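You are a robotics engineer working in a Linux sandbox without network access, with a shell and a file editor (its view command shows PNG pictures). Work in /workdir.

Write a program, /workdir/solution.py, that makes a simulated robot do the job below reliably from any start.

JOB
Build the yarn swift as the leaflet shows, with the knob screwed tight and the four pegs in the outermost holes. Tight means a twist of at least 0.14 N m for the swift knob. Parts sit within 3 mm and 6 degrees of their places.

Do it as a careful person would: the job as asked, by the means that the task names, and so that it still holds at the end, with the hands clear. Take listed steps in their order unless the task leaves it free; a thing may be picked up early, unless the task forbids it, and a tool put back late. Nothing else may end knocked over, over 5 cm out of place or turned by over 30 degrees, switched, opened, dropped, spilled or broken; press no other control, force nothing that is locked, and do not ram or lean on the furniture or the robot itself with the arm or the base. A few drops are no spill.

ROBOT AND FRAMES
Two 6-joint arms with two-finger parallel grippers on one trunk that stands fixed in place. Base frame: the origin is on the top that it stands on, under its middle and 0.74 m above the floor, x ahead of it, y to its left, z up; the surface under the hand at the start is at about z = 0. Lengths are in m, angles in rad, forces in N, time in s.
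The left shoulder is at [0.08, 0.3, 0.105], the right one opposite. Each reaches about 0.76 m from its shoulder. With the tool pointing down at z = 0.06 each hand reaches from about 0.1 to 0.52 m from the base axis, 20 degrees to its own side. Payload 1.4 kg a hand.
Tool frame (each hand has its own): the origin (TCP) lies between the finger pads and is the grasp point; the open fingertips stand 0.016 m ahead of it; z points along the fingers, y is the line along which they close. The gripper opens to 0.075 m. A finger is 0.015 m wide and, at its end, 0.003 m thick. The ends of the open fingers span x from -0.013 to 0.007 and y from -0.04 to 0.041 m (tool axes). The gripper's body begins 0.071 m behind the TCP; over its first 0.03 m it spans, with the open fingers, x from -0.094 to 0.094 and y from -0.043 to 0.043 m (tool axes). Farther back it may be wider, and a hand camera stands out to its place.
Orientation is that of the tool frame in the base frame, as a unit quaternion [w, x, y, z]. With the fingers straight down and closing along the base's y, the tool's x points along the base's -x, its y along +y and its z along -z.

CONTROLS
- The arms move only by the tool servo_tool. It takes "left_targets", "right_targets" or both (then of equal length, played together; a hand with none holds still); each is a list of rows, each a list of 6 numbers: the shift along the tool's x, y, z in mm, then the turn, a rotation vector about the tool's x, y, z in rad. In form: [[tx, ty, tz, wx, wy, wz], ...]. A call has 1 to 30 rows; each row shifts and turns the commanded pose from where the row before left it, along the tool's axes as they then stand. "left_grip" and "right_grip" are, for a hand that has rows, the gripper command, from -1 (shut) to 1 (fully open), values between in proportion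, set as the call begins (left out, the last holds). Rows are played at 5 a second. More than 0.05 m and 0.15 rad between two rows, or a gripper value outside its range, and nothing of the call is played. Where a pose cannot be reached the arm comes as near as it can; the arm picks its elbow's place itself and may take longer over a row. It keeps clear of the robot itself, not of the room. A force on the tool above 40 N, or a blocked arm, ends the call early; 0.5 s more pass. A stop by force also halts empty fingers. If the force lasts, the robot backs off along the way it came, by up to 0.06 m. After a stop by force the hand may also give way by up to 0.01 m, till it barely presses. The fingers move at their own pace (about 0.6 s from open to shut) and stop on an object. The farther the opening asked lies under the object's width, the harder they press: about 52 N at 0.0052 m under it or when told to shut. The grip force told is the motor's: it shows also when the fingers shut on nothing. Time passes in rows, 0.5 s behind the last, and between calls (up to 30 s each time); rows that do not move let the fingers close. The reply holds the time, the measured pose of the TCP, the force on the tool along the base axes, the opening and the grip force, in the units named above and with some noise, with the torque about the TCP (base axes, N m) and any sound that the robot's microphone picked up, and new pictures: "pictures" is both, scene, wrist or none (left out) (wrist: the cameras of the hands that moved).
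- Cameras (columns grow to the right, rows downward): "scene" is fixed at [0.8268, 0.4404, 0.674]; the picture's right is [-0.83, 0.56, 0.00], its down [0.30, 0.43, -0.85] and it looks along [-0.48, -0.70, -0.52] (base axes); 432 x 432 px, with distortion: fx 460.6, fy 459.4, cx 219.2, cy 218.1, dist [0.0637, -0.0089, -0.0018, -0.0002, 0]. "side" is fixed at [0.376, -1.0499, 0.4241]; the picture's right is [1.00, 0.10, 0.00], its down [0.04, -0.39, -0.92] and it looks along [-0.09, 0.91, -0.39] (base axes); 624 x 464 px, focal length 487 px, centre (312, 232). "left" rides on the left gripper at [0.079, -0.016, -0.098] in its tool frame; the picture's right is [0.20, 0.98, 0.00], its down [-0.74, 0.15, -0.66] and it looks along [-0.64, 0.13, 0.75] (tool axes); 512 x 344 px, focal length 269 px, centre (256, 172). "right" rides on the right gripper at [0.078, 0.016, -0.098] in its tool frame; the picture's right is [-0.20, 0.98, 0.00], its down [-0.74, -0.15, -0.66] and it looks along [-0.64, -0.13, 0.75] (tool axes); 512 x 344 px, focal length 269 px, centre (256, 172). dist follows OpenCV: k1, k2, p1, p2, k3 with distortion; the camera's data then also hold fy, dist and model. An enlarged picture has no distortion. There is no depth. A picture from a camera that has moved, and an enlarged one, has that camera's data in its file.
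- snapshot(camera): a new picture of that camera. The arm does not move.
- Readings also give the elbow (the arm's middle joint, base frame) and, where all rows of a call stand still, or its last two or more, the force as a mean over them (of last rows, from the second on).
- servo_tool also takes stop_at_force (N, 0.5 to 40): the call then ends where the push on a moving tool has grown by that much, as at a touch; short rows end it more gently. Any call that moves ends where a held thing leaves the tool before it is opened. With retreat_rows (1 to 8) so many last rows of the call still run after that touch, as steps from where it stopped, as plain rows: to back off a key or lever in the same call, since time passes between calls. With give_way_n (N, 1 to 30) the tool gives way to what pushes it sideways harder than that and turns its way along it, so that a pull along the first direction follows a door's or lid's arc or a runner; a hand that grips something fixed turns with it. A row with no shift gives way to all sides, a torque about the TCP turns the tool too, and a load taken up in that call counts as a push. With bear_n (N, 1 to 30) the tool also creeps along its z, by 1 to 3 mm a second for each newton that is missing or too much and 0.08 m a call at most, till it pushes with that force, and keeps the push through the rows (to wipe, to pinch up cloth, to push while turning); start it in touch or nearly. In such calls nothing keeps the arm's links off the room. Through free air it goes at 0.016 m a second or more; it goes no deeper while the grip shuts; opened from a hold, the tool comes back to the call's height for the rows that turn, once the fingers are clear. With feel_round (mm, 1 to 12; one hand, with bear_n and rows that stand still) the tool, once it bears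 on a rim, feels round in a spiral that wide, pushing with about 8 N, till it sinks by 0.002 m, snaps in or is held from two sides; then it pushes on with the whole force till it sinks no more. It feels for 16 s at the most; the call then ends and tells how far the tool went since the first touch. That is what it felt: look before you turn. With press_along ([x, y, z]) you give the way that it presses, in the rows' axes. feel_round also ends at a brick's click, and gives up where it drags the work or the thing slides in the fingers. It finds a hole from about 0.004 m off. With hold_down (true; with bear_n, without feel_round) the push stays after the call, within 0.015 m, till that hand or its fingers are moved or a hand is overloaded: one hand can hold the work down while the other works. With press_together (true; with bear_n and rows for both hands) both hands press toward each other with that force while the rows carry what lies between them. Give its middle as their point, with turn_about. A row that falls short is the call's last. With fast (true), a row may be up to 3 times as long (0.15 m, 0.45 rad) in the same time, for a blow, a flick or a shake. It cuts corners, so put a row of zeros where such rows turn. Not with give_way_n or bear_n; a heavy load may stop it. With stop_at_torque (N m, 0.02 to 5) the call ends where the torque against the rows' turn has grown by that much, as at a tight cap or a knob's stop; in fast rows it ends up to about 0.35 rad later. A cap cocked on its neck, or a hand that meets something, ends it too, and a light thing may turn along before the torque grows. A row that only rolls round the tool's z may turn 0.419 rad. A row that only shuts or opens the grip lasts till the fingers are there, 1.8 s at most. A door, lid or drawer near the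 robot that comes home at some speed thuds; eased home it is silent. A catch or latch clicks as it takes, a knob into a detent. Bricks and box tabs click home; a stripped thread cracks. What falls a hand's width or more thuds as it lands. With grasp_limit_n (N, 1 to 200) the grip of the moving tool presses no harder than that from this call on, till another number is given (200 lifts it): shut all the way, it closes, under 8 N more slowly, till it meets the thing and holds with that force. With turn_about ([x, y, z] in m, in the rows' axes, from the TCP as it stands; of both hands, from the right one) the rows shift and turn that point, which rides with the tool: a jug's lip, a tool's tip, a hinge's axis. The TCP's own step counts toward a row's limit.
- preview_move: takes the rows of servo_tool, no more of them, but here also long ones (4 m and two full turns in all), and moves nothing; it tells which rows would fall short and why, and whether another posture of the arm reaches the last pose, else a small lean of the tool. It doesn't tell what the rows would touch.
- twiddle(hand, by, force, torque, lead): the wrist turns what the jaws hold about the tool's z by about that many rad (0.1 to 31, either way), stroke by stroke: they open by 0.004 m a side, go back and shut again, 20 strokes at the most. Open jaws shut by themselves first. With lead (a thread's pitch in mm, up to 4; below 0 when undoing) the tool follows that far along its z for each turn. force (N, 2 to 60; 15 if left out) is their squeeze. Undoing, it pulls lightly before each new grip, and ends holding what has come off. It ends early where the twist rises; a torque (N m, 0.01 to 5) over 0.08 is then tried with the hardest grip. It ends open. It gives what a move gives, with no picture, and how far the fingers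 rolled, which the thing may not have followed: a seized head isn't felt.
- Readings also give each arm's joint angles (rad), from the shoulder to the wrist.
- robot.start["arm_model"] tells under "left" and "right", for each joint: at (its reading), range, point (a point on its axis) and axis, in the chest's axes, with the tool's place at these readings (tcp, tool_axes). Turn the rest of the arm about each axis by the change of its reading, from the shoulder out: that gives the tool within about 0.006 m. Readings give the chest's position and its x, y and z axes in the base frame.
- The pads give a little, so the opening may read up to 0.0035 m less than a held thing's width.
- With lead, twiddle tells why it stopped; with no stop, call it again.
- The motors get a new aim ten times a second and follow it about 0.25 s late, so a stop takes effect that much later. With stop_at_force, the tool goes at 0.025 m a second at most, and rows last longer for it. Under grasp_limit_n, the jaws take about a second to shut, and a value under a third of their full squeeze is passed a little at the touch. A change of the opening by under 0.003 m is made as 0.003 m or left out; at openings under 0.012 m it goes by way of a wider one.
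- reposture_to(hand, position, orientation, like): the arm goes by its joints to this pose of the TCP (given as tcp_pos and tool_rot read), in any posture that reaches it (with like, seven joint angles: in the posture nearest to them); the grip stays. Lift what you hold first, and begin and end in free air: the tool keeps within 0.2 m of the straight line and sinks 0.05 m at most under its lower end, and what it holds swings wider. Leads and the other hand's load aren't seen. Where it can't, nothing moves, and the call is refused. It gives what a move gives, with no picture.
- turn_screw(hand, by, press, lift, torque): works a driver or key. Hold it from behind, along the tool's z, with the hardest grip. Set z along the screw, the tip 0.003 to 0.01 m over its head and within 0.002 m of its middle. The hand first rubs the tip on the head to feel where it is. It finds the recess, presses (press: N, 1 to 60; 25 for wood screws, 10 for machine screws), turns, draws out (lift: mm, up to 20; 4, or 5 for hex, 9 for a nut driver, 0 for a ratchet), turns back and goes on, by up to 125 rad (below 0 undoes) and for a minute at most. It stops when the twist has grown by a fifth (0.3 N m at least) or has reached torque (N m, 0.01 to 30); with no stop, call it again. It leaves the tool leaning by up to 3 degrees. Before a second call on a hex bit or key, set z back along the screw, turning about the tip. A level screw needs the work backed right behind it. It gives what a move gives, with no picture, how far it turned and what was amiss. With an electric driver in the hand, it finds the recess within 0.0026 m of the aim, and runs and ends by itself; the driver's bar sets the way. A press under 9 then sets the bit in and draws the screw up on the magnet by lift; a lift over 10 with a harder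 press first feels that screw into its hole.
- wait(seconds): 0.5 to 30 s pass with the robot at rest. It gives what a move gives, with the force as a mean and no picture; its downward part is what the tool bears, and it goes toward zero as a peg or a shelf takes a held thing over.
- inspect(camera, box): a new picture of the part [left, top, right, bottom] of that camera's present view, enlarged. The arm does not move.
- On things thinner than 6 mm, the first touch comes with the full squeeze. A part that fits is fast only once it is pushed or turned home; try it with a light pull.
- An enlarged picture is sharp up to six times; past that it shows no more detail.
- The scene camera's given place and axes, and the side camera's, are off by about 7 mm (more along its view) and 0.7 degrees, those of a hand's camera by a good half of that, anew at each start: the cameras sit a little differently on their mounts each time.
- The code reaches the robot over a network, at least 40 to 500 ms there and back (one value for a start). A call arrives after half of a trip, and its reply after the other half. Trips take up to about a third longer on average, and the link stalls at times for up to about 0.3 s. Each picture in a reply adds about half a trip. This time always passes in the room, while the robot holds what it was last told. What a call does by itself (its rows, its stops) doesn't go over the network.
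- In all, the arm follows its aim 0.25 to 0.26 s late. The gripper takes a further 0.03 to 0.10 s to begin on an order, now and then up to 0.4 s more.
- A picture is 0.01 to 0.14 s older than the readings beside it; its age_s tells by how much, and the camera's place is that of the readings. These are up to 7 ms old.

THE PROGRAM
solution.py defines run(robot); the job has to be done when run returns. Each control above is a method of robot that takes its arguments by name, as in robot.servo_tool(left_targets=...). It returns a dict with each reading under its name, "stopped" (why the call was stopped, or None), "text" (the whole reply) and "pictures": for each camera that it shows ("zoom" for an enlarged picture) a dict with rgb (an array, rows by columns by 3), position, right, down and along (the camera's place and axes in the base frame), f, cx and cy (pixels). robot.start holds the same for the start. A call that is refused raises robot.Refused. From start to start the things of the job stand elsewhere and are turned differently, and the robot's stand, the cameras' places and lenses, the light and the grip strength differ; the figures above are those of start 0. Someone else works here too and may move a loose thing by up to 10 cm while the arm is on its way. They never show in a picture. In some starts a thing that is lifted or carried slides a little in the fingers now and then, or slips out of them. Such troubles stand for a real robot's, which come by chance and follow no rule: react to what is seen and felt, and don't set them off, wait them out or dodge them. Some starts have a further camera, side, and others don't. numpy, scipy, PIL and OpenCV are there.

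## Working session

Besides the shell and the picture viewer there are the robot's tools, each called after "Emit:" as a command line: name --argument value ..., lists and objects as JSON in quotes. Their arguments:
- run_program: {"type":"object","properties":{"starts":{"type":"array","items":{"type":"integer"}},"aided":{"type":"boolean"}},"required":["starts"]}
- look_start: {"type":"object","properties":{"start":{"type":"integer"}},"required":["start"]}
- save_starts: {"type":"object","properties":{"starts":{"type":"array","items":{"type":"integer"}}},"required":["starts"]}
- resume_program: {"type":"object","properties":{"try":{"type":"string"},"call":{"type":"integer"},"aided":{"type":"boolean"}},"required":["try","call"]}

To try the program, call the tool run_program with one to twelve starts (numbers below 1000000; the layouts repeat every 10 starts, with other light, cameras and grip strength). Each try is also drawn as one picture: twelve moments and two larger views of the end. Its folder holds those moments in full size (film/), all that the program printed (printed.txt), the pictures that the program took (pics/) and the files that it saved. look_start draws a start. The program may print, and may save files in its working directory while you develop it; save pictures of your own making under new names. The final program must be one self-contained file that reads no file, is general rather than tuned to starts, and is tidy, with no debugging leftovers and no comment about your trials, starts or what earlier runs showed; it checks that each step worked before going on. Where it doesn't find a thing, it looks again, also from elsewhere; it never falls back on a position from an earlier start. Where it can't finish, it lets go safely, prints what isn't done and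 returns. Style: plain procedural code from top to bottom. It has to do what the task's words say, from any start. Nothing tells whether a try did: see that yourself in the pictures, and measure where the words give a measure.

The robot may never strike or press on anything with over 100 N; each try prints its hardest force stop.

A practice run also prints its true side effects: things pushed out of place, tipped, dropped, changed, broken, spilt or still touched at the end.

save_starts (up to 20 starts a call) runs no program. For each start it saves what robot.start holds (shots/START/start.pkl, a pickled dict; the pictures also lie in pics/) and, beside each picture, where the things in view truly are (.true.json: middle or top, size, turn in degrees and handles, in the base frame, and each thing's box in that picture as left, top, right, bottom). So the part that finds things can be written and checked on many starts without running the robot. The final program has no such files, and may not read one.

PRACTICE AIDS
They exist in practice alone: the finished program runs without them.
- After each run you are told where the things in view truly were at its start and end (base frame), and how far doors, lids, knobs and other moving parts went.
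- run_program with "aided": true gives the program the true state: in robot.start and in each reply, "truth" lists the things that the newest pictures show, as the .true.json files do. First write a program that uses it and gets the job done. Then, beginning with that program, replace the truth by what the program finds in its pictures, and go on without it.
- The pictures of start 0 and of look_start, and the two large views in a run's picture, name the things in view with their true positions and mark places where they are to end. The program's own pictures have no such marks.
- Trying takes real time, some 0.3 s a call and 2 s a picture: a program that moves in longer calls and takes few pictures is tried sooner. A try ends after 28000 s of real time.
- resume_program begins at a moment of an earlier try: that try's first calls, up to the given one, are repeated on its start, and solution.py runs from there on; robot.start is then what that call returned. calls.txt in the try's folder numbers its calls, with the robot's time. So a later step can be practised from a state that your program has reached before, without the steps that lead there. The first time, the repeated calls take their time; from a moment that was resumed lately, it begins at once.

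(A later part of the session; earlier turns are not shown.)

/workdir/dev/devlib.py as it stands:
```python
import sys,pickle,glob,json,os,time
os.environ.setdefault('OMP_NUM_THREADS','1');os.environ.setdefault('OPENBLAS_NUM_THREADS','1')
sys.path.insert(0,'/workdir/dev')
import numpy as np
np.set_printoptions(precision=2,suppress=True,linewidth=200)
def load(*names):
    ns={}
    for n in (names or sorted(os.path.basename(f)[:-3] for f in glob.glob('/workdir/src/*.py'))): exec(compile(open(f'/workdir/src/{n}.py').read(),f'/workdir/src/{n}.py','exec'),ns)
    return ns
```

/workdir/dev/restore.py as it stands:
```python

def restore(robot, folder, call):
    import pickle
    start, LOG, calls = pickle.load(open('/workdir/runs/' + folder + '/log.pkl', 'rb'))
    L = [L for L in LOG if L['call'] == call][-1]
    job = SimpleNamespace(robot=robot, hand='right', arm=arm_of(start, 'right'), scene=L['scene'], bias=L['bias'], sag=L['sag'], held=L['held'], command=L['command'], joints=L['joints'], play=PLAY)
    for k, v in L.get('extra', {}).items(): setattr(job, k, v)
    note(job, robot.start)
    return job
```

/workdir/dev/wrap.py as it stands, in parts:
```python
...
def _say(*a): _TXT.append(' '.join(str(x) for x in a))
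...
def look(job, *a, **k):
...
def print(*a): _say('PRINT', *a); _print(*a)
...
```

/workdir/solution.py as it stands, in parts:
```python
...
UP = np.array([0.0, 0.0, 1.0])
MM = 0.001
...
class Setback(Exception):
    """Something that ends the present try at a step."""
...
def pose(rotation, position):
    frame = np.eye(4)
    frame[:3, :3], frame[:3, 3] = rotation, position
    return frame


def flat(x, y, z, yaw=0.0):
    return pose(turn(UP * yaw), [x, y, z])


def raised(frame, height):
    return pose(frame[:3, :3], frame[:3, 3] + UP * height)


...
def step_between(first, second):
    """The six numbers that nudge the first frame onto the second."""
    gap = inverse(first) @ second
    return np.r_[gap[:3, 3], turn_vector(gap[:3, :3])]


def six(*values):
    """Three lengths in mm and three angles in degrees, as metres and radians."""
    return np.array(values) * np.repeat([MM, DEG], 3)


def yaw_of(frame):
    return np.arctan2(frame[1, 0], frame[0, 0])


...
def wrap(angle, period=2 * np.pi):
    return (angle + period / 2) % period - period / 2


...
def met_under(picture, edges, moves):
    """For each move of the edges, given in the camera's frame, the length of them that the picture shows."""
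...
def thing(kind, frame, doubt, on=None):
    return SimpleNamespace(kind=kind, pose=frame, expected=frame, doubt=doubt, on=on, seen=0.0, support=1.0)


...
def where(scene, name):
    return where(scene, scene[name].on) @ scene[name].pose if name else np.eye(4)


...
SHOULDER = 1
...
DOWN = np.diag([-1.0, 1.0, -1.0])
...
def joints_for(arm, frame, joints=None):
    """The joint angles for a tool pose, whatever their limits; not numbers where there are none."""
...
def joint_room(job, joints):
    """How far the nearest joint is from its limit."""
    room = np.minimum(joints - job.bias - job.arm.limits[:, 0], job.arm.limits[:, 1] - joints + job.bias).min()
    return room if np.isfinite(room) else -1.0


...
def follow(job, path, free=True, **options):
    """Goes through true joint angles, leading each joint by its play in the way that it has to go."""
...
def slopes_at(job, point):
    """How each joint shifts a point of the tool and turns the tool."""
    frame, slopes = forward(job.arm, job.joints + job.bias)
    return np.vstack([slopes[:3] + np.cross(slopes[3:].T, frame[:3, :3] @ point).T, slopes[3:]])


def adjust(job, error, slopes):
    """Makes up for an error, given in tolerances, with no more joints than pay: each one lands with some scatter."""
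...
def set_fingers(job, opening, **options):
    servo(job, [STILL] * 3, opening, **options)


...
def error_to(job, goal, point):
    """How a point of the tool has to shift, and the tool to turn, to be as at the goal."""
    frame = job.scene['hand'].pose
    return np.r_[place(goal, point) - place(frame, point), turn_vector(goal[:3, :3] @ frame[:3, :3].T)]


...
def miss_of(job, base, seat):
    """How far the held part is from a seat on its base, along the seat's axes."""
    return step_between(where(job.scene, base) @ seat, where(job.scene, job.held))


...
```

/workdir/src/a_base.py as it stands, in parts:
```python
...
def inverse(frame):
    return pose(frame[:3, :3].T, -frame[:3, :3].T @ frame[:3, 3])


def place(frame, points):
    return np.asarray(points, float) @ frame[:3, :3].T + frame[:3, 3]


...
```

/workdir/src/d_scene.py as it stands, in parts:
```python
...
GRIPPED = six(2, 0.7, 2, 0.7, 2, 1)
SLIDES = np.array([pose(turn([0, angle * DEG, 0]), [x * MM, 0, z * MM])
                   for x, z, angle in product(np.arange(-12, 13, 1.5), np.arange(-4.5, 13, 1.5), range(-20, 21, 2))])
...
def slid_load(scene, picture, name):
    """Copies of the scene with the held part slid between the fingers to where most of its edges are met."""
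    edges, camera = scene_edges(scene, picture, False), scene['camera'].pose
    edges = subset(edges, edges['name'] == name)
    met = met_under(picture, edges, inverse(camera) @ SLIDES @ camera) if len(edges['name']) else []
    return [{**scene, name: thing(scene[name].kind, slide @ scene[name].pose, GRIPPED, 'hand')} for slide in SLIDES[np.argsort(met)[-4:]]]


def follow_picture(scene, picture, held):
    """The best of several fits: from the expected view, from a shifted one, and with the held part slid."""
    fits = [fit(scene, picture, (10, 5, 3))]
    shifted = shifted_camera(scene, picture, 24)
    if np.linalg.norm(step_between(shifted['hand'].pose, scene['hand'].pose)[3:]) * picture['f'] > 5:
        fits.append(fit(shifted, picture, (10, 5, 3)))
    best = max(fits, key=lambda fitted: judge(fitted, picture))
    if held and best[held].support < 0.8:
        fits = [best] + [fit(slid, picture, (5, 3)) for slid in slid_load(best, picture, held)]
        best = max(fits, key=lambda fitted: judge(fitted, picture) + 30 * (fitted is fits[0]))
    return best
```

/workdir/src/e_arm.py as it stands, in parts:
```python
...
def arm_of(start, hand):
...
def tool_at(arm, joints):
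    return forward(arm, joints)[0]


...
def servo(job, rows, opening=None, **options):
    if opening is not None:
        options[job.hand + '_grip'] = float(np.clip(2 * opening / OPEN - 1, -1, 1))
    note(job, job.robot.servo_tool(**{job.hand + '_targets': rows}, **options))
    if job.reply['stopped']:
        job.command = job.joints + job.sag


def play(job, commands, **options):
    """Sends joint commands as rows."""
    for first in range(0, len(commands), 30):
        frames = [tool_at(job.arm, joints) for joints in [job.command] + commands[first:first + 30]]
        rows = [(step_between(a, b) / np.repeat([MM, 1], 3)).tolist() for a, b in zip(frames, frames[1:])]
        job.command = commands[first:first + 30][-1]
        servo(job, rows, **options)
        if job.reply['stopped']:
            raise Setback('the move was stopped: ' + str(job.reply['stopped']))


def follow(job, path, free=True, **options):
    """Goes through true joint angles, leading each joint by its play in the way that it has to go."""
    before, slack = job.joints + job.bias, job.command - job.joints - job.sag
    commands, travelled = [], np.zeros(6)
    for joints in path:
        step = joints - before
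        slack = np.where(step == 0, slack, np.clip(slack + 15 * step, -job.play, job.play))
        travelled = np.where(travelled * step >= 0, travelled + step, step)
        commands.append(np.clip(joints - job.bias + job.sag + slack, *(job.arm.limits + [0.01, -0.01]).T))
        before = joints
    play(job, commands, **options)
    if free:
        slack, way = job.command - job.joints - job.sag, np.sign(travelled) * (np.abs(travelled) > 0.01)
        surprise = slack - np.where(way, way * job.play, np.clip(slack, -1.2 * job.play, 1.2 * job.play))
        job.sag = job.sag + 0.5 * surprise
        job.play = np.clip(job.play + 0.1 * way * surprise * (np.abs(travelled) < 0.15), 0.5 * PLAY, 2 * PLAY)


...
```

```bash
cd /workdir && cat runs/021_start0/log.txt | cut -c1-220
```

```text
rolled 1.7815215112205518 None [-0.02, 0.26, 0.11] [1.5, -0.7, 5.5] [-0.37 -0.39  2.29  1.21  1.58  1.34]
#0 c2  [None] w30.7 F[1. 1. 4.]   {'foot': (20, 0.49)}
    foot[0.234, -0.32, 0.038]130  arm[0.234, -0.32, 0.049]129  arm[0.234, -0.32, 0.049]39 knob[0.234, -0.32, 0.078]92
#1 c5  [None] w41.7 F[ 2. -0.  2.]   {'foot': (20, 0.51)}
   err [-5.47  5.29  3.88 -0.5   1.66  0.  ] h 8.359135051993832 8.645577556580884
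#2 c7  [None] w41.7 F[ 2. -0.  1.]   {'foot': (11, 0.25)}
   err [ 31.   -33.49  -0.57   0.16  -0.28   0.  ] h 8.56705418358284 8.645577556580884
#3 c9  [None] w41.7 F[-2.  4. -0.]   {'lower arm': (59, 0.03), 'foot': (13, 0.13), 'knob': (152, 0.03)}
   err [ 16.69 -16.28   2.58  -1.81   1.33   0.  ] h 8.554297966685425 8.645577556580884
#4 c11  [None] w41.9 F[-3.  2. -2.]   {'board': (14, 0.12), 'lower arm': (92, 0.02), 'foot': (10, 0.15), 'cross foot': (14, 0.12), 'knob': (165, 0.01)}
   err [ 9.04 -4.78  3.87 -0.13  1.09  0.  ] h 8.644548692604857 8.645577556580884
rolled 2.518149294501999 None [-0.13, -0.19, 0.08] [2.3, -0.3, -1.3] [-0.36 -0.31  2.23  1.24  1.64  1.23]
#5 c16  [None] w30.6 F[3. 1. 0.]   {'lower arm': (135, 0.15), 'cross foot': (14, 0.08), 'knob': (112, 0.52)}
    foot[0.235, -0.328, 0.04]127  arm[0.234, -0.327, 0.05]127  arm[0.235, -0.327, 0.05]37 knob[0.236, -0.327, 0.079]-101
#6 c19  [None] w42.5 F[ 3. -1.  1.]   {'lower arm': (84, 0.1), 'foot': (46, 0.07), 'knob': (187, 0.02)}
   err [ 5.82 15.57  0.49  1.73 -1.61  0.  ] h 8.148756096403652 8.144607672001682
#7 c21  [None] w42.5 F[ 1. -1.  0.]   {'lower arm': (84, 0.12), 'foot': (11, 0.25), 'knob': (175, 0.03)}
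   err [ 1.81  4.83 -5.87  0.75  1.54 -0.  ] h 8.105356528410105 8.144607672001682
#8 c23  [None] w42.5 F[0. 0. 1.]   {'lower arm': (72, 0.1), 'foot': (33, 0.12), 'knob': (147, 0.01)}
   err [12.42  0.91  6.79 -0.17 -2.58  0.  ] h 8.115090315279794 8.144607672001682
#9 c25  [None] w42.5 F[-1. -1. -2.]   {'lower arm': (88, 0.11), 'foot': (11, 0.2), 'knob': (181, 0.03)}
   err [-2.87  2.15 -3.6   0.51  1.57 -0.  ] h 8.12121192960145 8.144607672001682
rolled 2.4660893487561673 None [0.0, -0.03, 0.08] [-0.2, -3.5, 5.5] [-0.32 -0.31  2.23  1.22  1.64  1.25]
#10 c30  [None] w30.2 F[ 0. -2.  5.]   {'knob': (143, 0.33)}
    foot[0.238, -0.323, 0.039]128  arm[0.238, -0.322, 0.051]127  arm[0.238, -0.322, 0.051]37 knob[0.24, -0.321, 0.078]88
#11 c33  [None] w42.3 F[1. 0. 1.]   {'board': (27, 0.52), 'cross foot': (18, 0.33)}
   err [-7.7  -1.35  1.27  0.23 -1.43  0.  ] h 6.959167854019704 7.653994784550661
#12 c35  [None] w42.3 F[ 3. -1.  2.]   {'board': (14, 0.12), 'foot': (12, 0.54)}
   err [ 7.15 -1.88 -0.11 -0.11  1.07  0.  ] h 6.937572937853901 7.653994784550661
#13 c37  [None] w42.3 F[-3.  2. -2.]   {'board': (14, 0.12)}
   err [ 1.98 -0.96  1.45  0.05 -0.32  0.  ] h 6.9875083199183265 7.653994784550661
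#14 c39  [None] w42.3 F[-1.  1. -3.]   
   err [-0.23 -1.01 -1.63 -0.12  1.23  0.  ] h 7.037220344884133 7.653994784550661
rolled 2.566816478120696 None [-0.06, -0.15, 0.09] [1.0, -1.0, 2.7] [-0.35 -0.31  2.24  1.2   1.59  1.22]
#15 c44  [None] w30.8 F[ 1. -1.  2.]   {'lower arm': (128, 0.25), 'cross foot': (13, 0.07), 'knob': (151, 0.02)}
    foot[0.241, -0.324, 0.039]126  arm[0.241, -0.323, 0.05]126  arm[0.241, -0.323, 0.05]35 knob[0.242, -0.323, 0.077]-80
#16 c47  [None] w41.9 F[ 3. -1.  1.]   {'foot': (12, 0.13)}
   err [-4.52  3.23  0.22  0.2   0.1  -0.  ] h 6.047922676742715 7.1433428714223615
#17 c49  [None] w41.9 F[ 2. -1.  1.]   {'foot': (19, 0.54)}
   err [ 1.05  2.43  0.38  0.28 -0.24  0.  ] h 6.1125900147090135 7.1433428714223615
#18 c51  [None] w41.9 F[ 2. -0.  0.]   
   err [ 0.44  1.76  0.44  0.29 -0.34  0.  ] h 6.286344922341591 7.1433428714223615
#19 c53  [None] w41.9 F[ 4. -1.  2.]   {'foot': (11, 0.49)}
   err [ 0.52 -1.35  0.3   0.25 -0.26  0.  ] h 6.383089319443499 7.1433428714223615
rolled 2.5546332473249915 None [-0.03, -0.21, 0.1] [1.2, -2.1, 5.5] [-0.35 -0.31  2.24  1.21  1.6   1.29]
#20 c58  [None] w30.7 F[ 1. -2.  6.]   {'cross foot': (18, 0.15), 'knob': (113, 0.51)}
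    foot[0.241, -0.324, 0.039]126  arm[0.241, -0.323, 0.05]126  arm[0.241, -0.324, 0.05]35 knob[0.242, -0.323, 0.076]109
#21 c61  [None] w41.7 F[ 2. -1.  1.]   {'foot': (20, 0.15), 'cross foot': (18, 0.32)}
   err [ 0.31  4.15  3.84  0.21 -1.85  0.  ] h 5.759526070390855 6.6351147350490205
#22 c63  [None] w41.7 F[ 2. -2.  0.]   {'foot': (11, 0.27)}
   err [ 3.34 -0.49 -1.25  0.02  0.33  0.  ] h 5.7507328073170285 6.6351147350490205
#23 c65  [None] w41.7 F[1. 2. 1.]   {'board': (13, 0.12), 'cross foot': (18, 0.33)}
   err [-0.01 -0.46  0.73  0.13 -0.72  0.  ] h 5.91263093338528 6.6351147350490205
rolled 2.5651241905643696 None [-0.01, -0.13, 0.08] [0.6, -1.4, 3.9] [-0.33 -0.3   2.23  1.21  1.6   1.23]
#24 c69  [None] w30.6 F[ 1. -0.  4.]   {'foot': (20, 0.08), 'cross foot': (19, 0.2), 'knob': (107, 0.52)}
    foot[0.242, -0.323, 0.039]126  arm[0.242, -0.323, 0.05]125  arm[0.242, -0.323, 0.05]35 knob[0.243, -0.323, 0.076]-69
#25 c72  [None] w41.6 F[ 3. -1.  1.]   {'foot': (20, 0.5), 'cross foot': (18, 0.32)}
   err [-2.17  1.16  2.58  0.2  -1.5   0.  ] h 5.186238135643627 6.124799491832876
#26 c74  [None] w41.6 F[ 2. -1.  1.]   {'foot': (11, 0.26)}
   err [ 1.03  0.18 -0.37  0.08 -0.04  0.  ] h 5.225134088441287 6.124799491832876
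#27 c76  [None] w41.6 F[ 2.  0. -0.]   
   err [-0.09  0.42 -0.3   0.06 -0.09  0.  ] h 5.268789992621883 6.124799491832876
rolled 2.5136492413590026 None [0.03, -0.11, 0.06] [0.1, -0.2, 4.6] [-0.33 -0.31  2.24  1.21  1.61  1.24]
#28 c80  [None] w30.2 F[ 2. -2.  4.]   {'foot': (20, 0.27), 'cross foot': (18, 0.28), 'knob': (101, 0.52)}
    foot[0.241, -0.323, 0.039]126  arm[0.242, -0.323, 0.05]125  arm[0.242, -0.323, 0.05]35 knob[0.242, -0.323, 0.075]122
#29 c83  [None] w42.3 F[ 4. -0.  0.]   {'foot': (20, 0.15), 'cross foot': (18, 0.33)}
   err [-0.49  1.02  2.19  0.23 -1.73  0.  ] h 4.764120012922582 5.624724864381029
#30 c85  [None] w42.3 F[ 3. -1.  2.]   {'foot': (11, 0.26)}
   err [ 1.67 -0.97 -0.78 -0.1  -0.26 -0.  ] h 4.8315799771297705 5.624724864381029
#31 c87  [None] w42.3 F[-1.  1.  2.]   {'board': (31, 0.46)}
   err [ 0.56 -0.99 -0.35 -0.22 -0.42 -0.  ] h 4.857785415478837 5.624724864381029
rolled 2.544671103323583 None [-0.01, -0.18, 0.08] [0.4, -1.1, 5.1] [-0.34 -0.31  2.24  1.21  1.59  1.24]
#32 c91  [None] w30.7 F[ 0. -0.  5.]   {'cross foot': (18, 0.15), 'knob': (117, 0.49)}
    foot[0.242, -0.323, 0.039]126  arm[0.242, -0.323, 0.05]125  arm[0.242, -0.323, 0.05]35 knob[0.243, -0.322, 0.074]-47
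#33 c94  [None] w41.7 F[ 2. -0.  0.]   {'foot': (20, 0.16), 'cross foot': (18, 0.32)}
   err [-0.13  3.68  2.59 -0.11 -1.52  0.  ] h 4.240492545075931 5.11847863358471
#34 c96  [None] w41.7 F[ 1. -1.  1.]   {'foot': (11, 0.26)}
   err [ 3.3  -1.12  0.   -0.19 -0.67 -0.  ] h 4.290286467541257 5.11847863358471
#35 c98  [None] w41.7 F[2. 0. 1.]   {'foot': (11, 0.32)}
   err [-0.13  2.98 -0.38  0.86 -0.05 -0.  ] h 4.366866975821289 5.11847863358471
#36 c100  [None] w41.7 F[ 2. -0.  0.]   {'foot': (11, 0.31)}
   err [-0.62  1.43 -0.2   0.71  0.02 -0.  ] h 4.422022345949458 5.11847863358471
rolled 2.4930016991895148 None [-0.04, -0.11, 0.06] [1.0, -1.9, 5.4] [-0.34 -0.32  2.25  1.19  1.6   1.25]
#37 c105  [None] w30.8 F[ 0. -2.  6.]   {'foot': (20, 0.48), 'cross foot': (19, 0.27), 'knob': (101, 0.55)}
    foot[0.241, -0.323, 0.038]126  arm[0.241, -0.323, 0.049]125  arm[0.241, -0.323, 0.049]35 knob[0.242, -0.323, 0.073]141
#38 c108  [None] w41.9 F[ 2. -0.  0.]   {'foot': (20, 0.44), 'cross foot': (18, 0.32), 'knob': (196, 0.59)}
   err [-3.82  0.18  2.77  0.02 -0.48  0.  ] h 3.6657948735538923 4.622511704131578
#39 c110  [None] w41.9 F[ 2. -2.  0.]   {'foot': (12, 0.27)}
   err [ 5.52 -0.35 -1.34 -0.02  0.11  0.  ] h 3.6694934086486057 4.622511704131578
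#40 c112  [None] w41.9 F[-0.  0.  2.]   {'cross foot': (18, 0.32)}
   err [-2.19 -0.64 -0.81 -0.13  0.75  0.  ] h 3.774133710267492 4.622511704131578
#41 c114  [None] w41.9 F[-0.  0.  2.]   
   err [-1.06 -1.17 -0.56 -0.23  0.73  0.  ] h 3.7116937191756705 4.622511704131578
rolled 2.5309956837113643 None [-0.08, -0.19, 0.08] [1.0, -0.6, 2.6] [-0.34 -0.32  2.25  1.19  1.6   1.26]
#42 c119  [None] w30.0 F[1. 0. 4.]   {'foot': (20, 0.34), 'cross foot': (18, 0.24), 'knob': (90, 0.54)}
    foot[0.241, -0.323, 0.039]126  arm[0.242, -0.323, 0.049]125  arm[0.242, -0.323, 0.049]35 knob[0.242, -0.323, 0.073]-24
#43 c122  [None] w42.0 F[ 3. -1.  1.]   {'foot': (20, 0.45), 'cross foot': (18, 0.32), 'knob': (198, 0.6)}
   err [-1.99  5.3   3.14  0.66 -0.46  0.  ] h 3.1362424532072097 4.118986111622934
#44 c124  [None] w42.0 F[ 1.  0. -1.]   {'board': (14, 0.12)}
   err [ 3.86 -1.25 -0.72  0.73  0.04 -0.  ] h 3.192430648886443 4.118986111622934
#45 c126  [None] w42.0 F[1. 2. 0.]   {'foot': (19, 0.4), 'cross foot': (18, 0.33)}
   err [-0.09 -3.08 -0.49 -0.29  0.1   0.  ] h 3.270334108965727 4.118986111622934
#46 c128  [None] w42.0 F[-0.  1.  1.]   {'foot': (19, 0.2), 'cross foot': (18, 0.33)}
   err [-0.13 -0.45 -0.41 -0.46  0.05  0.  ] h 3.2386435339771396 4.118986111622934
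rolled 2.6632100732905526 None [-0.03, -0.14, 0.09] [1.0, -0.1, 4.1] [-0.36 -0.32  2.25  1.2   1.58  1.26]
#47 c132  [None] w30.0 F[ 1. -1.  3.]   {'cross foot': (18, 0.09), 'knob': (97, 0.52)}
    foot[0.242, -0.323, 0.039]126  arm[0.242, -0.323, 0.049]125  arm[0.242, -0.323, 0.049]35 knob[0.242, -0.323, 0.072]156
#48 c135  [None] w42.0 F[ 2. -1.  1.]   {'foot': (25, 0.37), 'cross foot': (18, 0.32)}
   err [-1.29  3.79  0.85 -0.48 -0.53 -0.  ] h 2.5093072741046853 3.589157302052533
#49 c137  [None] w42.0 F[ 3. -2.  0.]   {'foot': (26, 0.53), 'cross foot': (18, 0.32)}
   err [ 0.97  2.03  0.85 -0.45 -0.5  -0.  ] h 2.619779023450697 3.589157302052533
#50 c139  [None] w42.0 F[ 2. -1.  1.]   {'foot': (26, 0.52), 'cross foot': (18, 0.32)}
   err [ 0.44  0.35  0.88 -0.47 -0.53 -0.  ] h 2.5895673019669303 3.589157302052533
#51 c142  [None] w30.6 F[-2. -1.  6.]   {'foot': (20, 0.22), 'cross foot': (18, 0.32)}
```

```bash
cd /workdir && python - <<'E'
import pickle, numpy as np, sys
sys.path.insert(0,'dev')
from devlib import load
globals().update(load())
np.set_printoptions(precision=4, suppress=True)
st,L,calls=pickle.load(open('runs/018_start0/log.pkl','rb'))
arm=arm_of(st,'right')
print(place(inverse(arm.tool), arm.points)); print(arm.axes@arm.tool[:3,:3]); print(arm.limits)
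E
```

```text
[[ 0.3366 -0.0084  0.0652]
 [ 0.3175 -0.0077  0.0239]
 [ 0.207  -0.0033 -0.2159]
 [-0.044   0.0008 -0.2403]
 [-0.0836  0.0006 -0.1663]
 [-0.044  -0.0001 -0.131 ]]
[[ 0.0197  0.0106 -0.9998]
 [ 0.0154  0.9998  0.0109]
 [ 0.0154  0.9998  0.0109]
 [ 0.0154  0.9998  0.0109]
 [ 0.9999 -0.0154  0.    ]
 [-0.     -0.      1.    ]]
[[-2.5831  3.0194]
 [-1.5359  2.0595]
 [ 0.0349  3.0543]
 [-1.5359  1.5359]
 [ 0.0349  3.1067]
 [-2.0595  2.0595]]
```

```bash
cd /workdir && cat > dev/exp2.py <<'E'

def tr(job):
    t = {}
    for x in job.reply['truth']: t.setdefault(x['name'], []).append(x)
    return ' '.join(f"{n[-4:]}{x['centre']}{x['yaw']:.0f}" for n in ('swift foot', 'swift arm', 'swift knob') for x in t.get(n, []))

def swivel(job, start, centre, angle, drop):
    path = [job.joints + job.bias]
    for share in np.arange(1, 31) / 30:
        joints = joints_for(job.arm, flat(*centre, -drop * share, angle * share) @ flat(*-centre, 0) @ start, path[-1])
        if joint_room(job, joints) < 0.1:
            break
        path.append(joints)
    return path[1:]

def dip(job, depth):
    step = np.eye(6)[SHOULDER] * -depth / slopes_at(job, np.zeros(3))[2, SHOULDER]
    follow(job, [job.joints + job.bias + step * share for share in (0.25, 0.5, 0.75, 1)], free=False)

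def run(robot):
    job = restore(robot, '019_start0', 16)
    base = 'foot'; seat = flat(0, 0, 50 * MM)
    grip = pose(DOWN, [0, 0, 24 * MM])
    for stroke in range(16):
        before = yaw_of(job.scene['hand'].pose)
        centre = where(job.scene, 'knob')[:2, 3]
        try:
            follow(job, swivel(job, raised(job.scene['hand'].pose, -1.5 * MM), centre, -3.6, 0.7 * MM), free=False, stop_at_torque=0.15)
        except Setback: pass
        rolled = wrap(before - yaw_of(job.scene['hand'].pose) - 2) + 2
        _say('rolled', round(rolled, 2), job.reply['stopped'], job.reply['right_torque'], job.reply['right_ft_force'], job.joints)
        stopped = job.reply['stopped']
        if job.held:
            look(job)
            dip(job, -6 * MM)
            look(job)
            _say('   ', tr(job))
            dip(job, 4 * MM)
            look(job)
            height = miss_of(job, base, seat)[2]
        else:
            height = job.scene['knob'].pose[2, 3] - 50 * MM - rolled / 2 / np.pi * 1.25 * MM
        job.held = None
        job.scene['knob'] = thing('knob', flat(0, 0, 50 * MM + height), six(0.3, 0.3, 1, 0.3, 0.3, 0), 'foot')
        if stopped: break
        set_fingers(job, 44 * MM)
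        knob = where(job.scene, 'knob')
        follow(job, swivel(job, flat(*knob[:3, 3], yaw_of(job.scene['hand'].pose) - np.pi) @ grip, knob[:2, 3], 3.6, 0))
        for _ in range(4):
            look(job)
            knob = where(job.scene, 'knob')
            goal = flat(*knob[:3, 3], yaw_of(job.scene['hand'].pose) - np.pi) @ grip
            tolerance = six(1, 1, 1.5, 1, 1, 10)
            error = error_to(job, goal, UP * 10 * MM) / tolerance
            _say('   err', error, 'h', round(job.scene['knob'].pose[2, 3] * 1000 - 50, 2), round(height * 1000, 2))
            if np.abs(error).max() < 1: break
            adjust(job, error, slopes_at(job, UP * 10 * MM) / tolerance[:, None])
        _say('   ', tr(job))
        set_fingers(job, 0, grasp_limit_n=15)
    look(job)
    _say('   ', tr(job), job.reply['right_torque'])
E
cat src/*.py dev/restore.py dev/exp2.py dev/wrap.py > solution.py
```

```text
(no output)
```

Emit:
resume_program --try "019_start0" --call 216 --aided true

```text
start 0: the program ran to its end; ended at 428 s after 29 calls; force stops 0; side effects: sw knob is still touched; picture: runs/022_start0/film.png
truly, at the start (base frame, m): swift foot middle [0.233, -0.35, 0.038], turned 90.0 degrees; cross foot middle [0.258, -0.59, 0.018], turned -180.0 degrees; nylon spacer middle [0.178, -0.515, 0.014], turned -90.0 degrees; swift arm middle [0.363, -0.335, 0.017], turned 90.0 degrees; swift arm middle [0.426, -0.335, 0.017], turned 90.0 degrees; yarn peg middle [0.388, -0.075, 0.056], turned -90.0 degrees; yarn peg middle [0.333, -0.075, 0.056], turned -90.0 degrees; yarn peg middle [0.278, -0.075, 0.056], turned -90.0 degrees; yarn peg middle [0.223, -0.075, 0.056], turned -90.0 degrees; swift knob middle [0.208, -0.175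, 0.02], turned -90.0 degrees; swift parts board middle [0.288, -0.35, 0.013], turned 90.0 degrees
truly, at the end (base frame, m): swift foot middle [0.233, -0.321, 0.038], turned 129.0 degrees; cross foot middle [0.233, -0.32, 0.018], turned -141.0 degrees; nylon spacer middle [0.233, -0.32, 0.034], turned -36.0 degrees; swift arm middle [0.233, -0.321, 0.049], turned 128.0 degrees; swift arm middle [0.234, -0.32, 0.049], turned 38.0 degrees; yarn peg middle [0.388, -0.075, 0.056], turned -90.0 degrees; yarn peg middle [0.333, -0.075, 0.056], turned -90.0 degrees; yarn peg middle [0.278, -0.075, 0.056], turned -90.0 degrees; yarn peg middle [0.223, -0.075, 0.056], turned -90.0 degrees; swift knob middle [0.233, -0.32, 0.077], turned 20.0 degrees; swift parts board middle [0.288, -0.35, 0.013], turned 90.0 degrees; yarn swift leaflet middle [-0.141, -0.308, 0.133], turned 95.0 degrees
Refused: row 1 steps farther than a row can; nothing moved
```

```bash
cd /workdir && (head -8 runs/022_start0/log.txt; tail -n +9 runs/022_start0/log.txt | grep -v '^#') | sed 's/  */ /g' | cut -c1-170
```

```text
rolled 2.6 None [-0.17, -0.19, 0.13] [0.9, -2.5, 2.1] [-0.33 -0.46 2.32 1.26 1.6 1.81]
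#0 c2 [knob] w30.7 F[ 1. -1. 0.] [ -0.09 0.5 8.02 -0.25 -0.32 -75.6 ] {'knob': (92, 0.56)}
#1 c4 [knob] w30.7 F[ 3. -2. -0.] [ 1.25 -5.57 6.29 -12.97 -17.87 -75.31] {'knob': (113, 0.43)}
 foot[0.233, -0.32, 0.04]129 arm[0.232, -0.32, 0.051]128 arm[0.233, -0.32, 0.051]38 knob[0.232, -0.32, 0.08]67
#2 c6 [knob] w30.7 F[-4. -1. 3.] [ 1.93 -5.93 6.78 -17.11 -22.25 -74.83] {'knob': (124, 0.46)}
#3 c9 [None] w43.7 F[4. 0. 1.] {'board': (14, 0.12), 'foot': (11, 0.27)}
 err [ 3.22 -3.13 -0.25 0.14 -0.24 0. ] h 7.57 6.78
#4 c11 [None] w43.7 F[1. 2. 2.] {'foot': (11, 0.25)}
 err [-2.22 -0.41 -0.07 -0.02 0.65 0. ] h 7.54 6.78
 err [ 0.78 0.06 0.19 0.09 0.08 -0. ] h 7.53 6.78
 foot[0.233, -0.32, 0.038]129 arm[0.233, -0.321, 0.049]128 arm[0.233, -0.32, 0.049]38 knob[0.233, -0.32, 0.078]67
rolled 3.55 None [-0.11, -0.13, 0.09] [1.9, -1.9, -0.9] [-0.37 -0.46 2.32 1.25 1.57 1.72]
 err [-0.24 1.5 -0.19 0.09 0.46 -0. ] h 7.01 6.83
 err [ 0.83 -0.18 1.61 0.39 -0.8 0. ] h 7.0 6.83
 err [-0.33 -0.15 -0.08 0.28 0.15 -0. ] h 7.02 6.83
 foot[0.233, -0.32, 0.038]129 arm[0.233, -0.321, 0.049]128 arm[0.234, -0.32, 0.049]38 knob[0.233, -0.32, 0.077]-135
rolled 3.56 None [0.0, -0.06, 0.09] [1.9, -3.1, 1.4] [-0.37 -0.45 2.32 1.25 1.58 1.67]
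 err [-0.16 0.77 -0.35 0.13 0.27 -0. ] h 6.36 6.31
 foot[0.233, -0.321, 0.038]129 arm[0.233, -0.321, 0.049]128 arm[0.234, -0.32, 0.049]38 knob[0.233, -0.321, 0.077]20
Traceback (most recent call last):
 File "solution.py", line 1381, in run
 try: _real_run(r)
 ~~~~~~~~~^^^
 File "solution.py", line 1297, in run
 follow(job, swivel(job, raised(job.scene['hand'].pose, -1.5 * MM), centre, -3.6, 0.7 * MM), free=False, stop_at_torque=0.15)
 ~~~~~~^^^^^^^^^^^^^^^^^^^^^^^^^^^^^^^^^^^^^^^^^^^^^^^^^^^^^^^^^^^^^^^^^^^^^^^^^^^^^^^^^^^^^^^^^^^^^^^^^^^^^^^^^^^^^^^^^^^^^^
 File "solution.py", line 576, in follow
 play(job, commands, **options)
 ~~~~^^^^^^^^^^^^^^^^^^^^^^^^^^
 File "solution.py", line 561, in play
 servo(job, rows, **options)
 ~~~~~^^^^^^^^^^^^^^^^^^^^^^
 File "solution.py", line 550, in servo
 note(job, job.robot.servo_tool(**{job.hand + '_targets': rows}, **options))
 ~~~~~~~~~~~~~~~~~~~~^^^^^^^^^^^^^^^^^^^^^^^^^^^^^^^^^^^^^^^^^^^^
 File "solution.py", line 1371, in call
 out = getattr(s.r, n)(**k); _N[0] += 1
Refused: row 1 steps farther than a row can; nothing moved

PRINT Refused: row 1 steps farther than a row can; nothing moved
```

```bash
cd /workdir && python - <<'E'
p='src/e_arm.py'; s=open(p).read()
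old=s[s.index('def play('):s.index('def follow(')]
new='''def play(job, commands, **options):
    """Sends joint commands as rows, split where they are too long."""
    way = [job.command]
    for joints in commands:
        step = step_between(tool_at(job.arm, way[-1]), tool_at(job.arm, joints))
        way += list(np.linspace(way[-1], joints, int(max(np.linalg.norm(step[:3]) / 0.04, np.linalg.norm(step[3:]) / 0.14)) + 2)[1:])
    for first in range(0, len(way) - 1, 30):
        frames = [tool_at(job.arm, joints) for joints in way[first:first + 31]]
        job.command = way[first:first + 31][-1]
        servo(job, [(step_between(a, b) / np.repeat([MM, 1], 3)).tolist() for a, b in zip(frames, frames[1:])], **options)
        if job.reply['stopped']:
            raise Setback('the move was stopped: ' + str(job.reply['stopped']))


'''
s=s.replace(old,new); open(p,'w').write(s)
p='src/d_scene.py'; s=open(p).read()
old=s[s.index('    met = met_under(picture, edges, inverse(camera)'):s.index('def follow_picture')]
new='''    slides = SLIDES[SLIDES[:, 0, 0] == 1] if name == 'knob' else SLIDES
    met = met_under(picture, edges, inverse(camera) @ slides @ camera) if len(edges['name']) else []
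    return [{**scene, name: thing(scene[name].kind, slide @ scene[name].pose, GRIPPED, 'hand')} for slide in slides[np.argsort(met)[-4:]]]


'''
s=s.replace(old,new); open(p,'w').write(s)
E
sed -i 's/-3.6, 0.7/-3.4, 0.7/; s/3.6, 0))/3.4, 0))/' dev/exp2.py
cat src/*.py dev/restore.py dev/exp2.py dev/wrap.py > solution.py; python dev/ov.py runs/022_start0 /tmp/o.png 4 200,100,320,200 0 1 3 4;  python dev/ov.py runs/018_start0 /tmp/o2.png 4 200,80,320,180 76 77 78 80; python -c "
import cv2,numpy as np
a=cv2.imread('/tmp/o.png');b=cv2.imread('/tmp/o2.png');cv2.imwrite('/tmp/o.png',np.vstack([a[:400],b[:400]]))"
```

```text
(no output)
```

Emit:
resume_program --try "019_start0" --call 216 --aided true

```text
start 0: the program ran to its end; ended at 615 s after 88 calls; force stops 0; side effects: sw knob is still touched; picture: runs/023_start0/film.png
truly, at the start (base frame, m): swift foot middle [0.233, -0.35, 0.038], turned 90.0 degrees; cross foot middle [0.258, -0.59, 0.018], turned -180.0 degrees; nylon spacer middle [0.178, -0.515, 0.014], turned -90.0 degrees; swift arm middle [0.363, -0.335, 0.017], turned 90.0 degrees; swift arm middle [0.426, -0.335, 0.017], turned 90.0 degrees; yarn peg middle [0.388, -0.075, 0.056], turned -90.0 degrees; yarn peg middle [0.333, -0.075, 0.056], turned -90.0 degrees; yarn peg middle [0.278, -0.075, 0.056], turned -90.0 degrees; yarn peg middle [0.223, -0.075, 0.056], turned -90.0 degrees; swift knob middle [0.208, -0.175, 0.02], turned -90.0 degrees; swift parts board middle [0.288, -0.35, 0.013], turned 90.0 degrees
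truly, at the end (base frame, m): swift foot middle [0.233, -0.321, 0.038], turned 128.0 degrees; cross foot middle [0.233, -0.321, 0.018], turned -141.0 degrees; nylon spacer middle [0.234, -0.32, 0.034], turned -37.0 degrees; swift arm middle [0.234, -0.321, 0.049], turned 127.0 degrees; swift arm middle [0.234, -0.321, 0.049], turned 37.0 degrees; yarn peg middle [0.388, -0.075, 0.056], turned -90.0 degrees; yarn peg middle [0.333, -0.075, 0.056], turned -90.0 degrees; yarn peg middle [0.278, -0.075, 0.056], turned -90.0 degrees; yarn peg middle [0.223, -0.075, 0.056], turned -90.0 degrees; swift knob middle [0.233, -0.321, 0.071], turned -132.0 degrees; swift parts board middle [0.288, -0.35, 0.013], turned 90.0 degrees; yarn swift leaflet middle [-0.141, -0.308, 0.133], turned 95.0 degrees
```

```bash
cd /workdir && (head -8 runs/023_start0/log.txt; tail -n +9 runs/023_start0/log.txt | grep -v '^#') | sed 's/  */ /g' | cut -c1-170
```

```text
rolled 2.69 None [0.01, -0.02, 0.13] [1.2, -3.4, 3.2] [-0.32 -0.48 2.33 1.27 1.6 1.91]
#0 c2 [knob] w30.7 F[ 1. -2. 2.] [ -0.1 -2.75 4.72 -0.25 -0.53 -80.34] {'knob': (99, 0.51)}
#1 c4 [knob] w30.7 F[ 3. -3. -0.] [ -0.76 0.38 8.22 0.33 -0.92 -80.26] {'knob': (97, 0.48)}
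 foot[0.233, -0.321, 0.04]129 arm[0.233, -0.321, 0.051]128 arm[0.233, -0.32, 0.051]38 knob[0.232, -0.32, 0.08]63
#2 c6 [knob] w30.7 F[-3. -1. 4.] [ -0.13 -0.09 6.91 -0.21 -0.5 -80.49] {'knob': (97, 0.49)}
#3 c9 [None] w43.7 F[ 4. -0. 1.] {'foot': (36, 0.52)}
 err [ 1.97 -3.59 0.04 0.03 0.16 0. ] h 7.49 6.91
#4 c11 [None] w43.7 F[2. 2. 1.] {'foot': (36, 0.52), 'rack': (29, 0.46)}
 err [ 0.12 -0.81 0.18 0. 0.15 0. ] h 7.46 6.91
 foot[0.233, -0.321, 0.038]129 arm[0.233, -0.321, 0.049]128 arm[0.233, -0.321, 0.049]38 knob[0.233, -0.321, 0.078]62
rolled 3.37 None [-0.05, -0.16, 0.11] [0.3, -1.8, 1.5] [-0.36 -0.46 2.33 1.27 1.58 1.82]
 err [-0.29 1.63 -0.15 0.43 -0.18 0. ] h 7.02 6.79
 err [ 0.11 -0.21 0.05 0.08 -0.33 0. ] h 7.08 6.79
 foot[0.233, -0.321, 0.038]129 arm[0.233, -0.321, 0.049]128 arm[0.233, -0.321, 0.049]38 knob[0.233, -0.321, 0.077]-131
rolled 3.36 None [-0.09, -0.05, 0.1] [1.9, -1.8, 2.0] [-0.37 -0.47 2.33 1.26 1.59 1.77]
 err [-2.01 -0.42 0.11 -0.44 -0.06 -0. ] h 6.42 6.41
 err [-0.17 -0.66 -0.16 0.01 -0.01 0. ] h 6.5 6.41
 foot[0.233, -0.321, 0.038]128 arm[0.233, -0.321, 0.049]128 arm[0.233, -0.321, 0.049]38 knob[0.233, -0.321, 0.077]37
rolled 3.35 None [-0.09, -0.17, 0.1] [0.6, -2.3, 1.7] [-0.36 -0.46 2.33 1.26 1.58 1.77]
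 err [-0.61 0.89 -0. 0.31 -0.14 0. ] h 5.83 5.83
 foot[0.233, -0.321, 0.038]128 arm[0.233, -0.321, 0.049]128 arm[0.233, -0.321, 0.049]37 knob[0.233, -0.321, 0.076]-157
rolled 3.37 None [0.02, -0.1, 0.09] [2.7, -2.2, 1.1] [-0.36 -0.46 2.33 1.25 1.58 1.75]
 err [ 0.01 0.32 -0.99 0.18 0.24 -0. ] h 5.2 5.16
 foot[0.233, -0.321, 0.038]128 arm[0.233, -0.321, 0.049]128 arm[0.234, -0.321, 0.049]37 knob[0.233, -0.321, 0.075]13
rolled 3.37 None [0.02, -0.03, 0.06] [1.3, -3.1, 2.0] [-0.37 -0.44 2.32 1.26 1.58 1.71]
 err [ 0.27 -0.43 -0.32 0.4 -0.14 0. ] h 4.59 4.53
 foot[0.233, -0.321, 0.038]128 arm[0.233, -0.321, 0.049]128 arm[0.234, -0.321, 0.049]37 knob[0.233, -0.321, 0.075]179
rolled 3.36 None [-0.13, -0.14, 0.07] [0.4, -1.8, 2.2] [-0.38 -0.44 2.32 1.24 1.57 1.65]
 err [-0.72 0.42 -0.07 0.16 -0.03 -0. ] h 3.92 3.93
 foot[0.233, -0.321, 0.038]128 arm[0.233, -0.321, 0.049]127 arm[0.234, -0.321, 0.049]37 knob[0.233, -0.321, 0.074]-13
rolled 3.36 None [-0.04, -0.06, 0.08] [1.4, -1.5, 1.3] [-0.37 -0.44 2.33 1.23 1.58 1.62]
 err [-0.28 0.66 -0.25 0.23 0.22 -0. ] h 3.22 3.25
 foot[0.233, -0.321, 0.038]128 arm[0.234, -0.321, 0.049]127 arm[0.234, -0.321, 0.049]37 knob[0.233, -0.321, 0.073]155
rolled 3.37 None [-0.07, -0.19, 0.07] [2.8, 0.6, 0.4] [-0.37 -0.43 2.32 1.23 1.58 1.58]
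 err [-1.9 0.43 -0.68 0.23 -0.03 -0. ] h 2.58 2.55
 err [ 0.96 0.32 1.54 0.42 -1.26 0. ] h 2.65 2.55
 err [ 0.21 -0.02 -0.33 0.27 -0.15 0. ] h 2.54 2.55
 foot[0.233, -0.321, 0.038]128 arm[0.234, -0.321, 0.049]127 arm[0.234, -0.321, 0.049]37 knob[0.233, -0.321, 0.073]-40
rolled 3.38 None [-0.01, -0.14, 0.08] [1.8, 0.6, 1.0] [-0.39 -0.42 2.32 1.22 1.57 1.56]
 err [-0.31 -0.14 -0.09 0.19 0.21 -0. ] h 1.95 1.87
 foot[0.233, -0.321, 0.038]128 arm[0.234, -0.321, 0.049]127 arm[0.234, -0.321, 0.049]37 knob[0.233, -0.321, 0.072]129
rolled 3.39 None [-0.07, -0.13, 0.07] [2.1, -0.2, 1.5] [-0.39 -0.42 2.33 1.22 1.57 1.55]
 err [ 0.61 0.1 0.1 0.13 0.14 -0. ] h 1.26 1.28
 foot[0.233, -0.321, 0.038]128 arm[0.234, -0.321, 0.049]127 arm[0.234, -0.321, 0.049]37 knob[0.233, -0.321, 0.071]-66
 STOP servo_tool stopped in row 14 (right hand): the torque grew by the amount asked; the commanded pose is now the measured one
rolled 1.33 stopped in row 14 (right hand): the torque grew by the amount asked; the commanded pose is now the measured one [-0.08, -0.02, -0.14] [0.0, 1.1, 0.3] [-0.06 -
 foot[0.233, -0.321, 0.038]128 arm[0.234, -0.321, 0.049]127 arm[0.234, -0.321, 0.049]37 knob[0.233, -0.321, 0.071]-132 [-0.11, -0.07, -0.14]
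```

View /tmp/o.png

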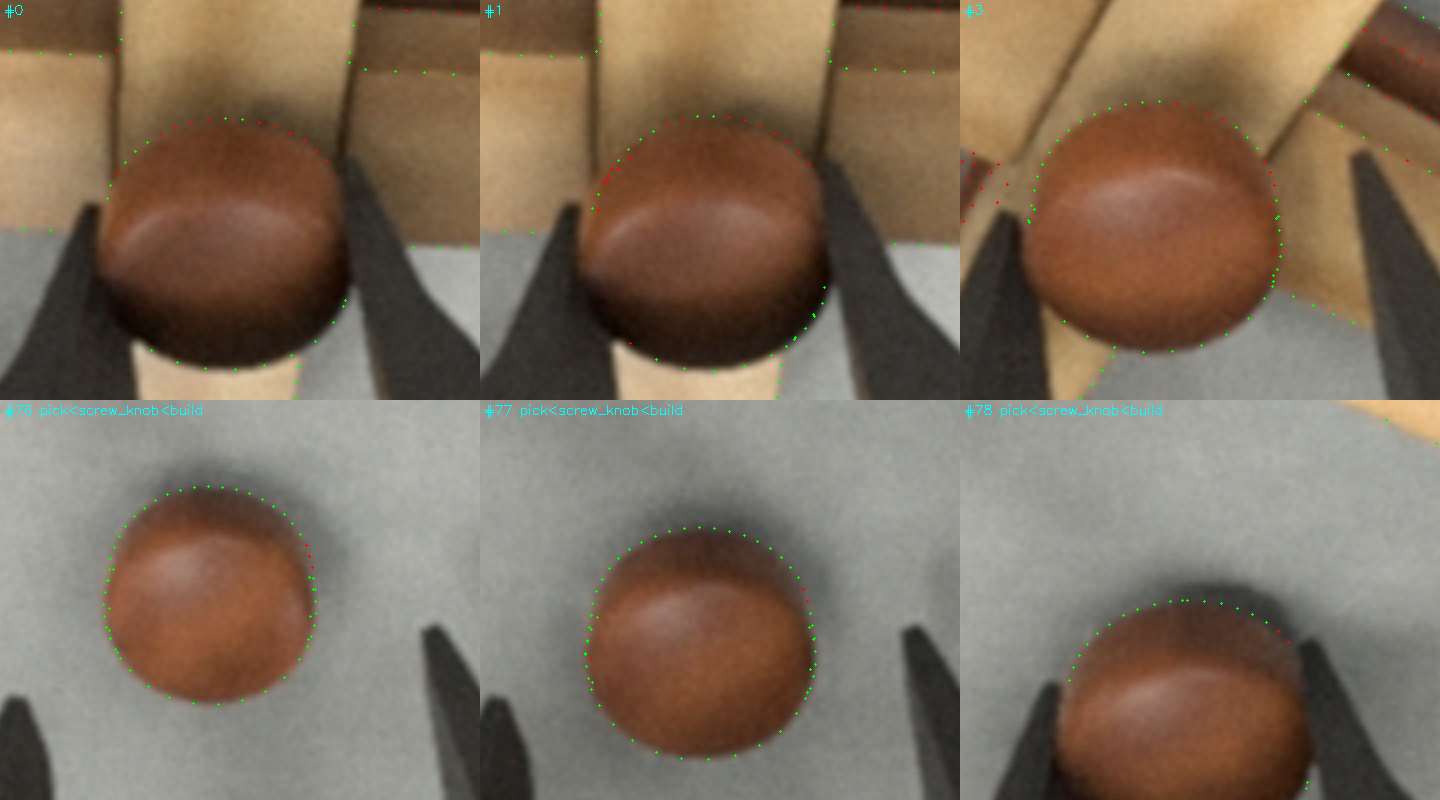

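```bash
cd /workdir && python - <<'E'
s=open('dev/exp2.py').read()
s=s[:s.index('def run(')]+'''def run(robot):
    job = restore(robot, '023_start0', 88)
    y0 = yaw_of(job.scene['hand'].pose)
    start = job.scene['hand'].pose; centre = where(job.scene, 'knob')[:2, 3]
    for k in range(1, 16):
        joints = joints_for(job.arm, flat(*centre, 0, -0.03 * k) @ flat(*-centre, 0) @ start, job.joints + job.bias)
        before = joints_for(job.arm, flat(*centre, 0, -0.03 * (k - 1)) @ flat(*-centre, 0) @ start, job.joints + job.bias)
        play(job, [job.command + joints - before] * 3, pictures='wrist')
        _say(k, round(y0 - yaw_of(job.scene['hand'].pose), 3), job.reply['right_torque'], round(job.command[5] - job.joints[5], 3), tr(job))
'''
open('dev/exp3.py','w').write(s)
E
cat src/*.py dev/restore.py dev/exp3.py dev/wrap.py > solution.py
```

```text
(no output)
```

Emit:
resume_program --try "023_start0" --call 304 --aided true

```text
start 0: the program ran to its end; ended at 636 s after 15 calls; force stops 0; side effects: sw arm high is still touched; sw knob is still touched; picture: runs/024_start0/film.png
truly, at the start (base frame, m): swift foot middle [0.233, -0.35, 0.038], turned 90.0 degrees; cross foot middle [0.258, -0.59, 0.018], turned -180.0 degrees; nylon spacer middle [0.178, -0.515, 0.014], turned -90.0 degrees; swift arm middle [0.363, -0.335, 0.017], turned 90.0 degrees; swift arm middle [0.426, -0.335, 0.017], turned 90.0 degrees; yarn peg middle [0.388, -0.075, 0.056], turned -90.0 degrees; yarn peg middle [0.333, -0.075, 0.056], turned -90.0 degrees; yarn peg middle [0.278, -0.075, 0.056], turned -90.0 degrees; yarn peg middle [0.223, -0.075, 0.056], turned -90.0 degrees; swift knob middle [0.208, -0.175, 0.02], turned -90.0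 degrees; swift parts board middle [0.288, -0.35, 0.013], turned 90.0 degrees
truly, at the end (base frame, m): swift foot middle [0.235, -0.322, 0.038], turned 117.0 degrees; cross foot middle [0.235, -0.322, 0.018], turned -151.0 degrees; nylon spacer middle [0.235, -0.321, 0.034], turned -46.0 degrees; swift arm middle [0.235, -0.322, 0.049], turned 120.0 degrees; swift arm middle [0.235, -0.322, 0.049], turned 32.0 degrees; yarn peg middle [0.388, -0.075, 0.056], turned -90.0 degrees; yarn peg middle [0.333, -0.075, 0.056], turned -90.0 degrees; yarn peg middle [0.278, -0.075, 0.056], turned -90.0 degrees; yarn peg middle [0.223, -0.075, 0.056], turned -90.0 degrees; swift knob middle [0.235, -0.322, 0.071], turned -146.0 degrees; swift parts board middle [0.288, -0.35, 0.013], turned 90.0 degrees; yarn swift leaflet middle [-0.141, -0.308, 0.133], turned 95.0 degrees
```

```bash
cd /workdir && cat runs/024_start0/log.txt | sed 's/  */ /g' | cut -c1-190
```

```text
1 0.004 [-0.07, -0.01, -0.02] 0.008 foot[0.233, -0.321, 0.038]128 arm[0.234, -0.321, 0.049]127 arm[0.234, -0.321, 0.049]37 knob[0.233, -0.321, 0.071]-132
2 0.008 [-0.03, -0.01, 0.1] 0.029 foot[0.233, -0.321, 0.038]128 arm[0.234, -0.321, 0.049]127 arm[0.234, -0.321, 0.049]37 knob[0.233, -0.321, 0.071]-132
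3 0.022 [-0.03, 0.0, 0.24] 0.04 foot[0.233, -0.321, 0.038]127 arm[0.234, -0.321, 0.049]127 arm[0.234, -0.321, 0.049]37 knob[0.233, -0.321, 0.071]-133
4 0.048 [0.04, 0.0, 0.25] 0.043 foot[0.233, -0.321, 0.038]127 arm[0.234, -0.321, 0.049]127 arm[0.234, -0.321, 0.049]37 knob[0.233, -0.321, 0.071]-134
5 0.074 [-0.03, 0.0, 0.28] 0.046 foot[0.233, -0.321, 0.038]127 arm[0.234, -0.321, 0.049]127 arm[0.234, -0.321, 0.049]37 knob[0.233, -0.321, 0.071]-135
6 0.104 [-0.02, 0.03, 0.3] 0.046 foot[0.233, -0.321, 0.038]127 arm[0.234, -0.321, 0.049]127 arm[0.234, -0.321, 0.049]36 knob[0.233, -0.321, 0.071]-136
7 -6.148 [0.04, -0.03, 0.26] 0.043 foot[0.233, -0.321, 0.038]125 arm[0.234, -0.321, 0.049]125 arm[0.234, -0.321, 0.049]35 knob[0.233, -0.321, 0.071]-138
8 -6.118 [-0.07, 0.05, 0.29] 0.044 foot[0.233, -0.321, 0.038]124 arm[0.234, -0.321, 0.049]124 arm[0.234, -0.321, 0.049]34 knob[0.233, -0.321, 0.071]-139
9 -6.086 [-0.06, 0.05, 0.24] 0.046 foot[0.234, -0.321, 0.038]123 arm[0.234, -0.321, 0.049]123 arm[0.234, -0.321, 0.049]33 knob[0.234, -0.321, 0.071]-140
10 -6.056 [0.01, -0.08, 0.23] 0.043 foot[0.234, -0.321, 0.038]121 arm[0.234, -0.321, 0.049]122 arm[0.234, -0.321, 0.049]33 knob[0.234, -0.321, 0.071]-142
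11 -6.025 [-0.01, 0.01, 0.25] 0.044 foot[0.234, -0.321, 0.038]120 arm[0.234, -0.321, 0.049]121 arm[0.235, -0.321, 0.049]33 knob[0.234, -0.321, 0.071]-143
12 -5.993 [-0.02, 0.02, 0.22] 0.042 foot[0.234, -0.321, 0.038]119 arm[0.235, -0.321, 0.049]121 arm[0.235, -0.321, 0.049]32 knob[0.234, -0.321, 0.071]-144
13 -5.967 [0.03, -0.05, 0.22] 0.043 foot[0.234, -0.321, 0.038]119 arm[0.235, -0.321, 0.049]121 arm[0.235, -0.321, 0.049]32 knob[0.234, -0.321, 0.071]-144
14 -5.935 [0.05, 0.07, 0.25] 0.041 foot[0.234, -0.321, 0.038]118 arm[0.235, -0.321, 0.049]121 arm[0.235, -0.321, 0.049]32 knob[0.234, -0.321, 0.071]-145
15 -5.901 [0.01, 0.08, 0.21] 0.043 foot[0.235, -0.322, 0.038]117 arm[0.235, -0.322, 0.049]120 arm[0.235, -0.322, 0.049]32 knob[0.235, -0.322, 0.071]-146
```

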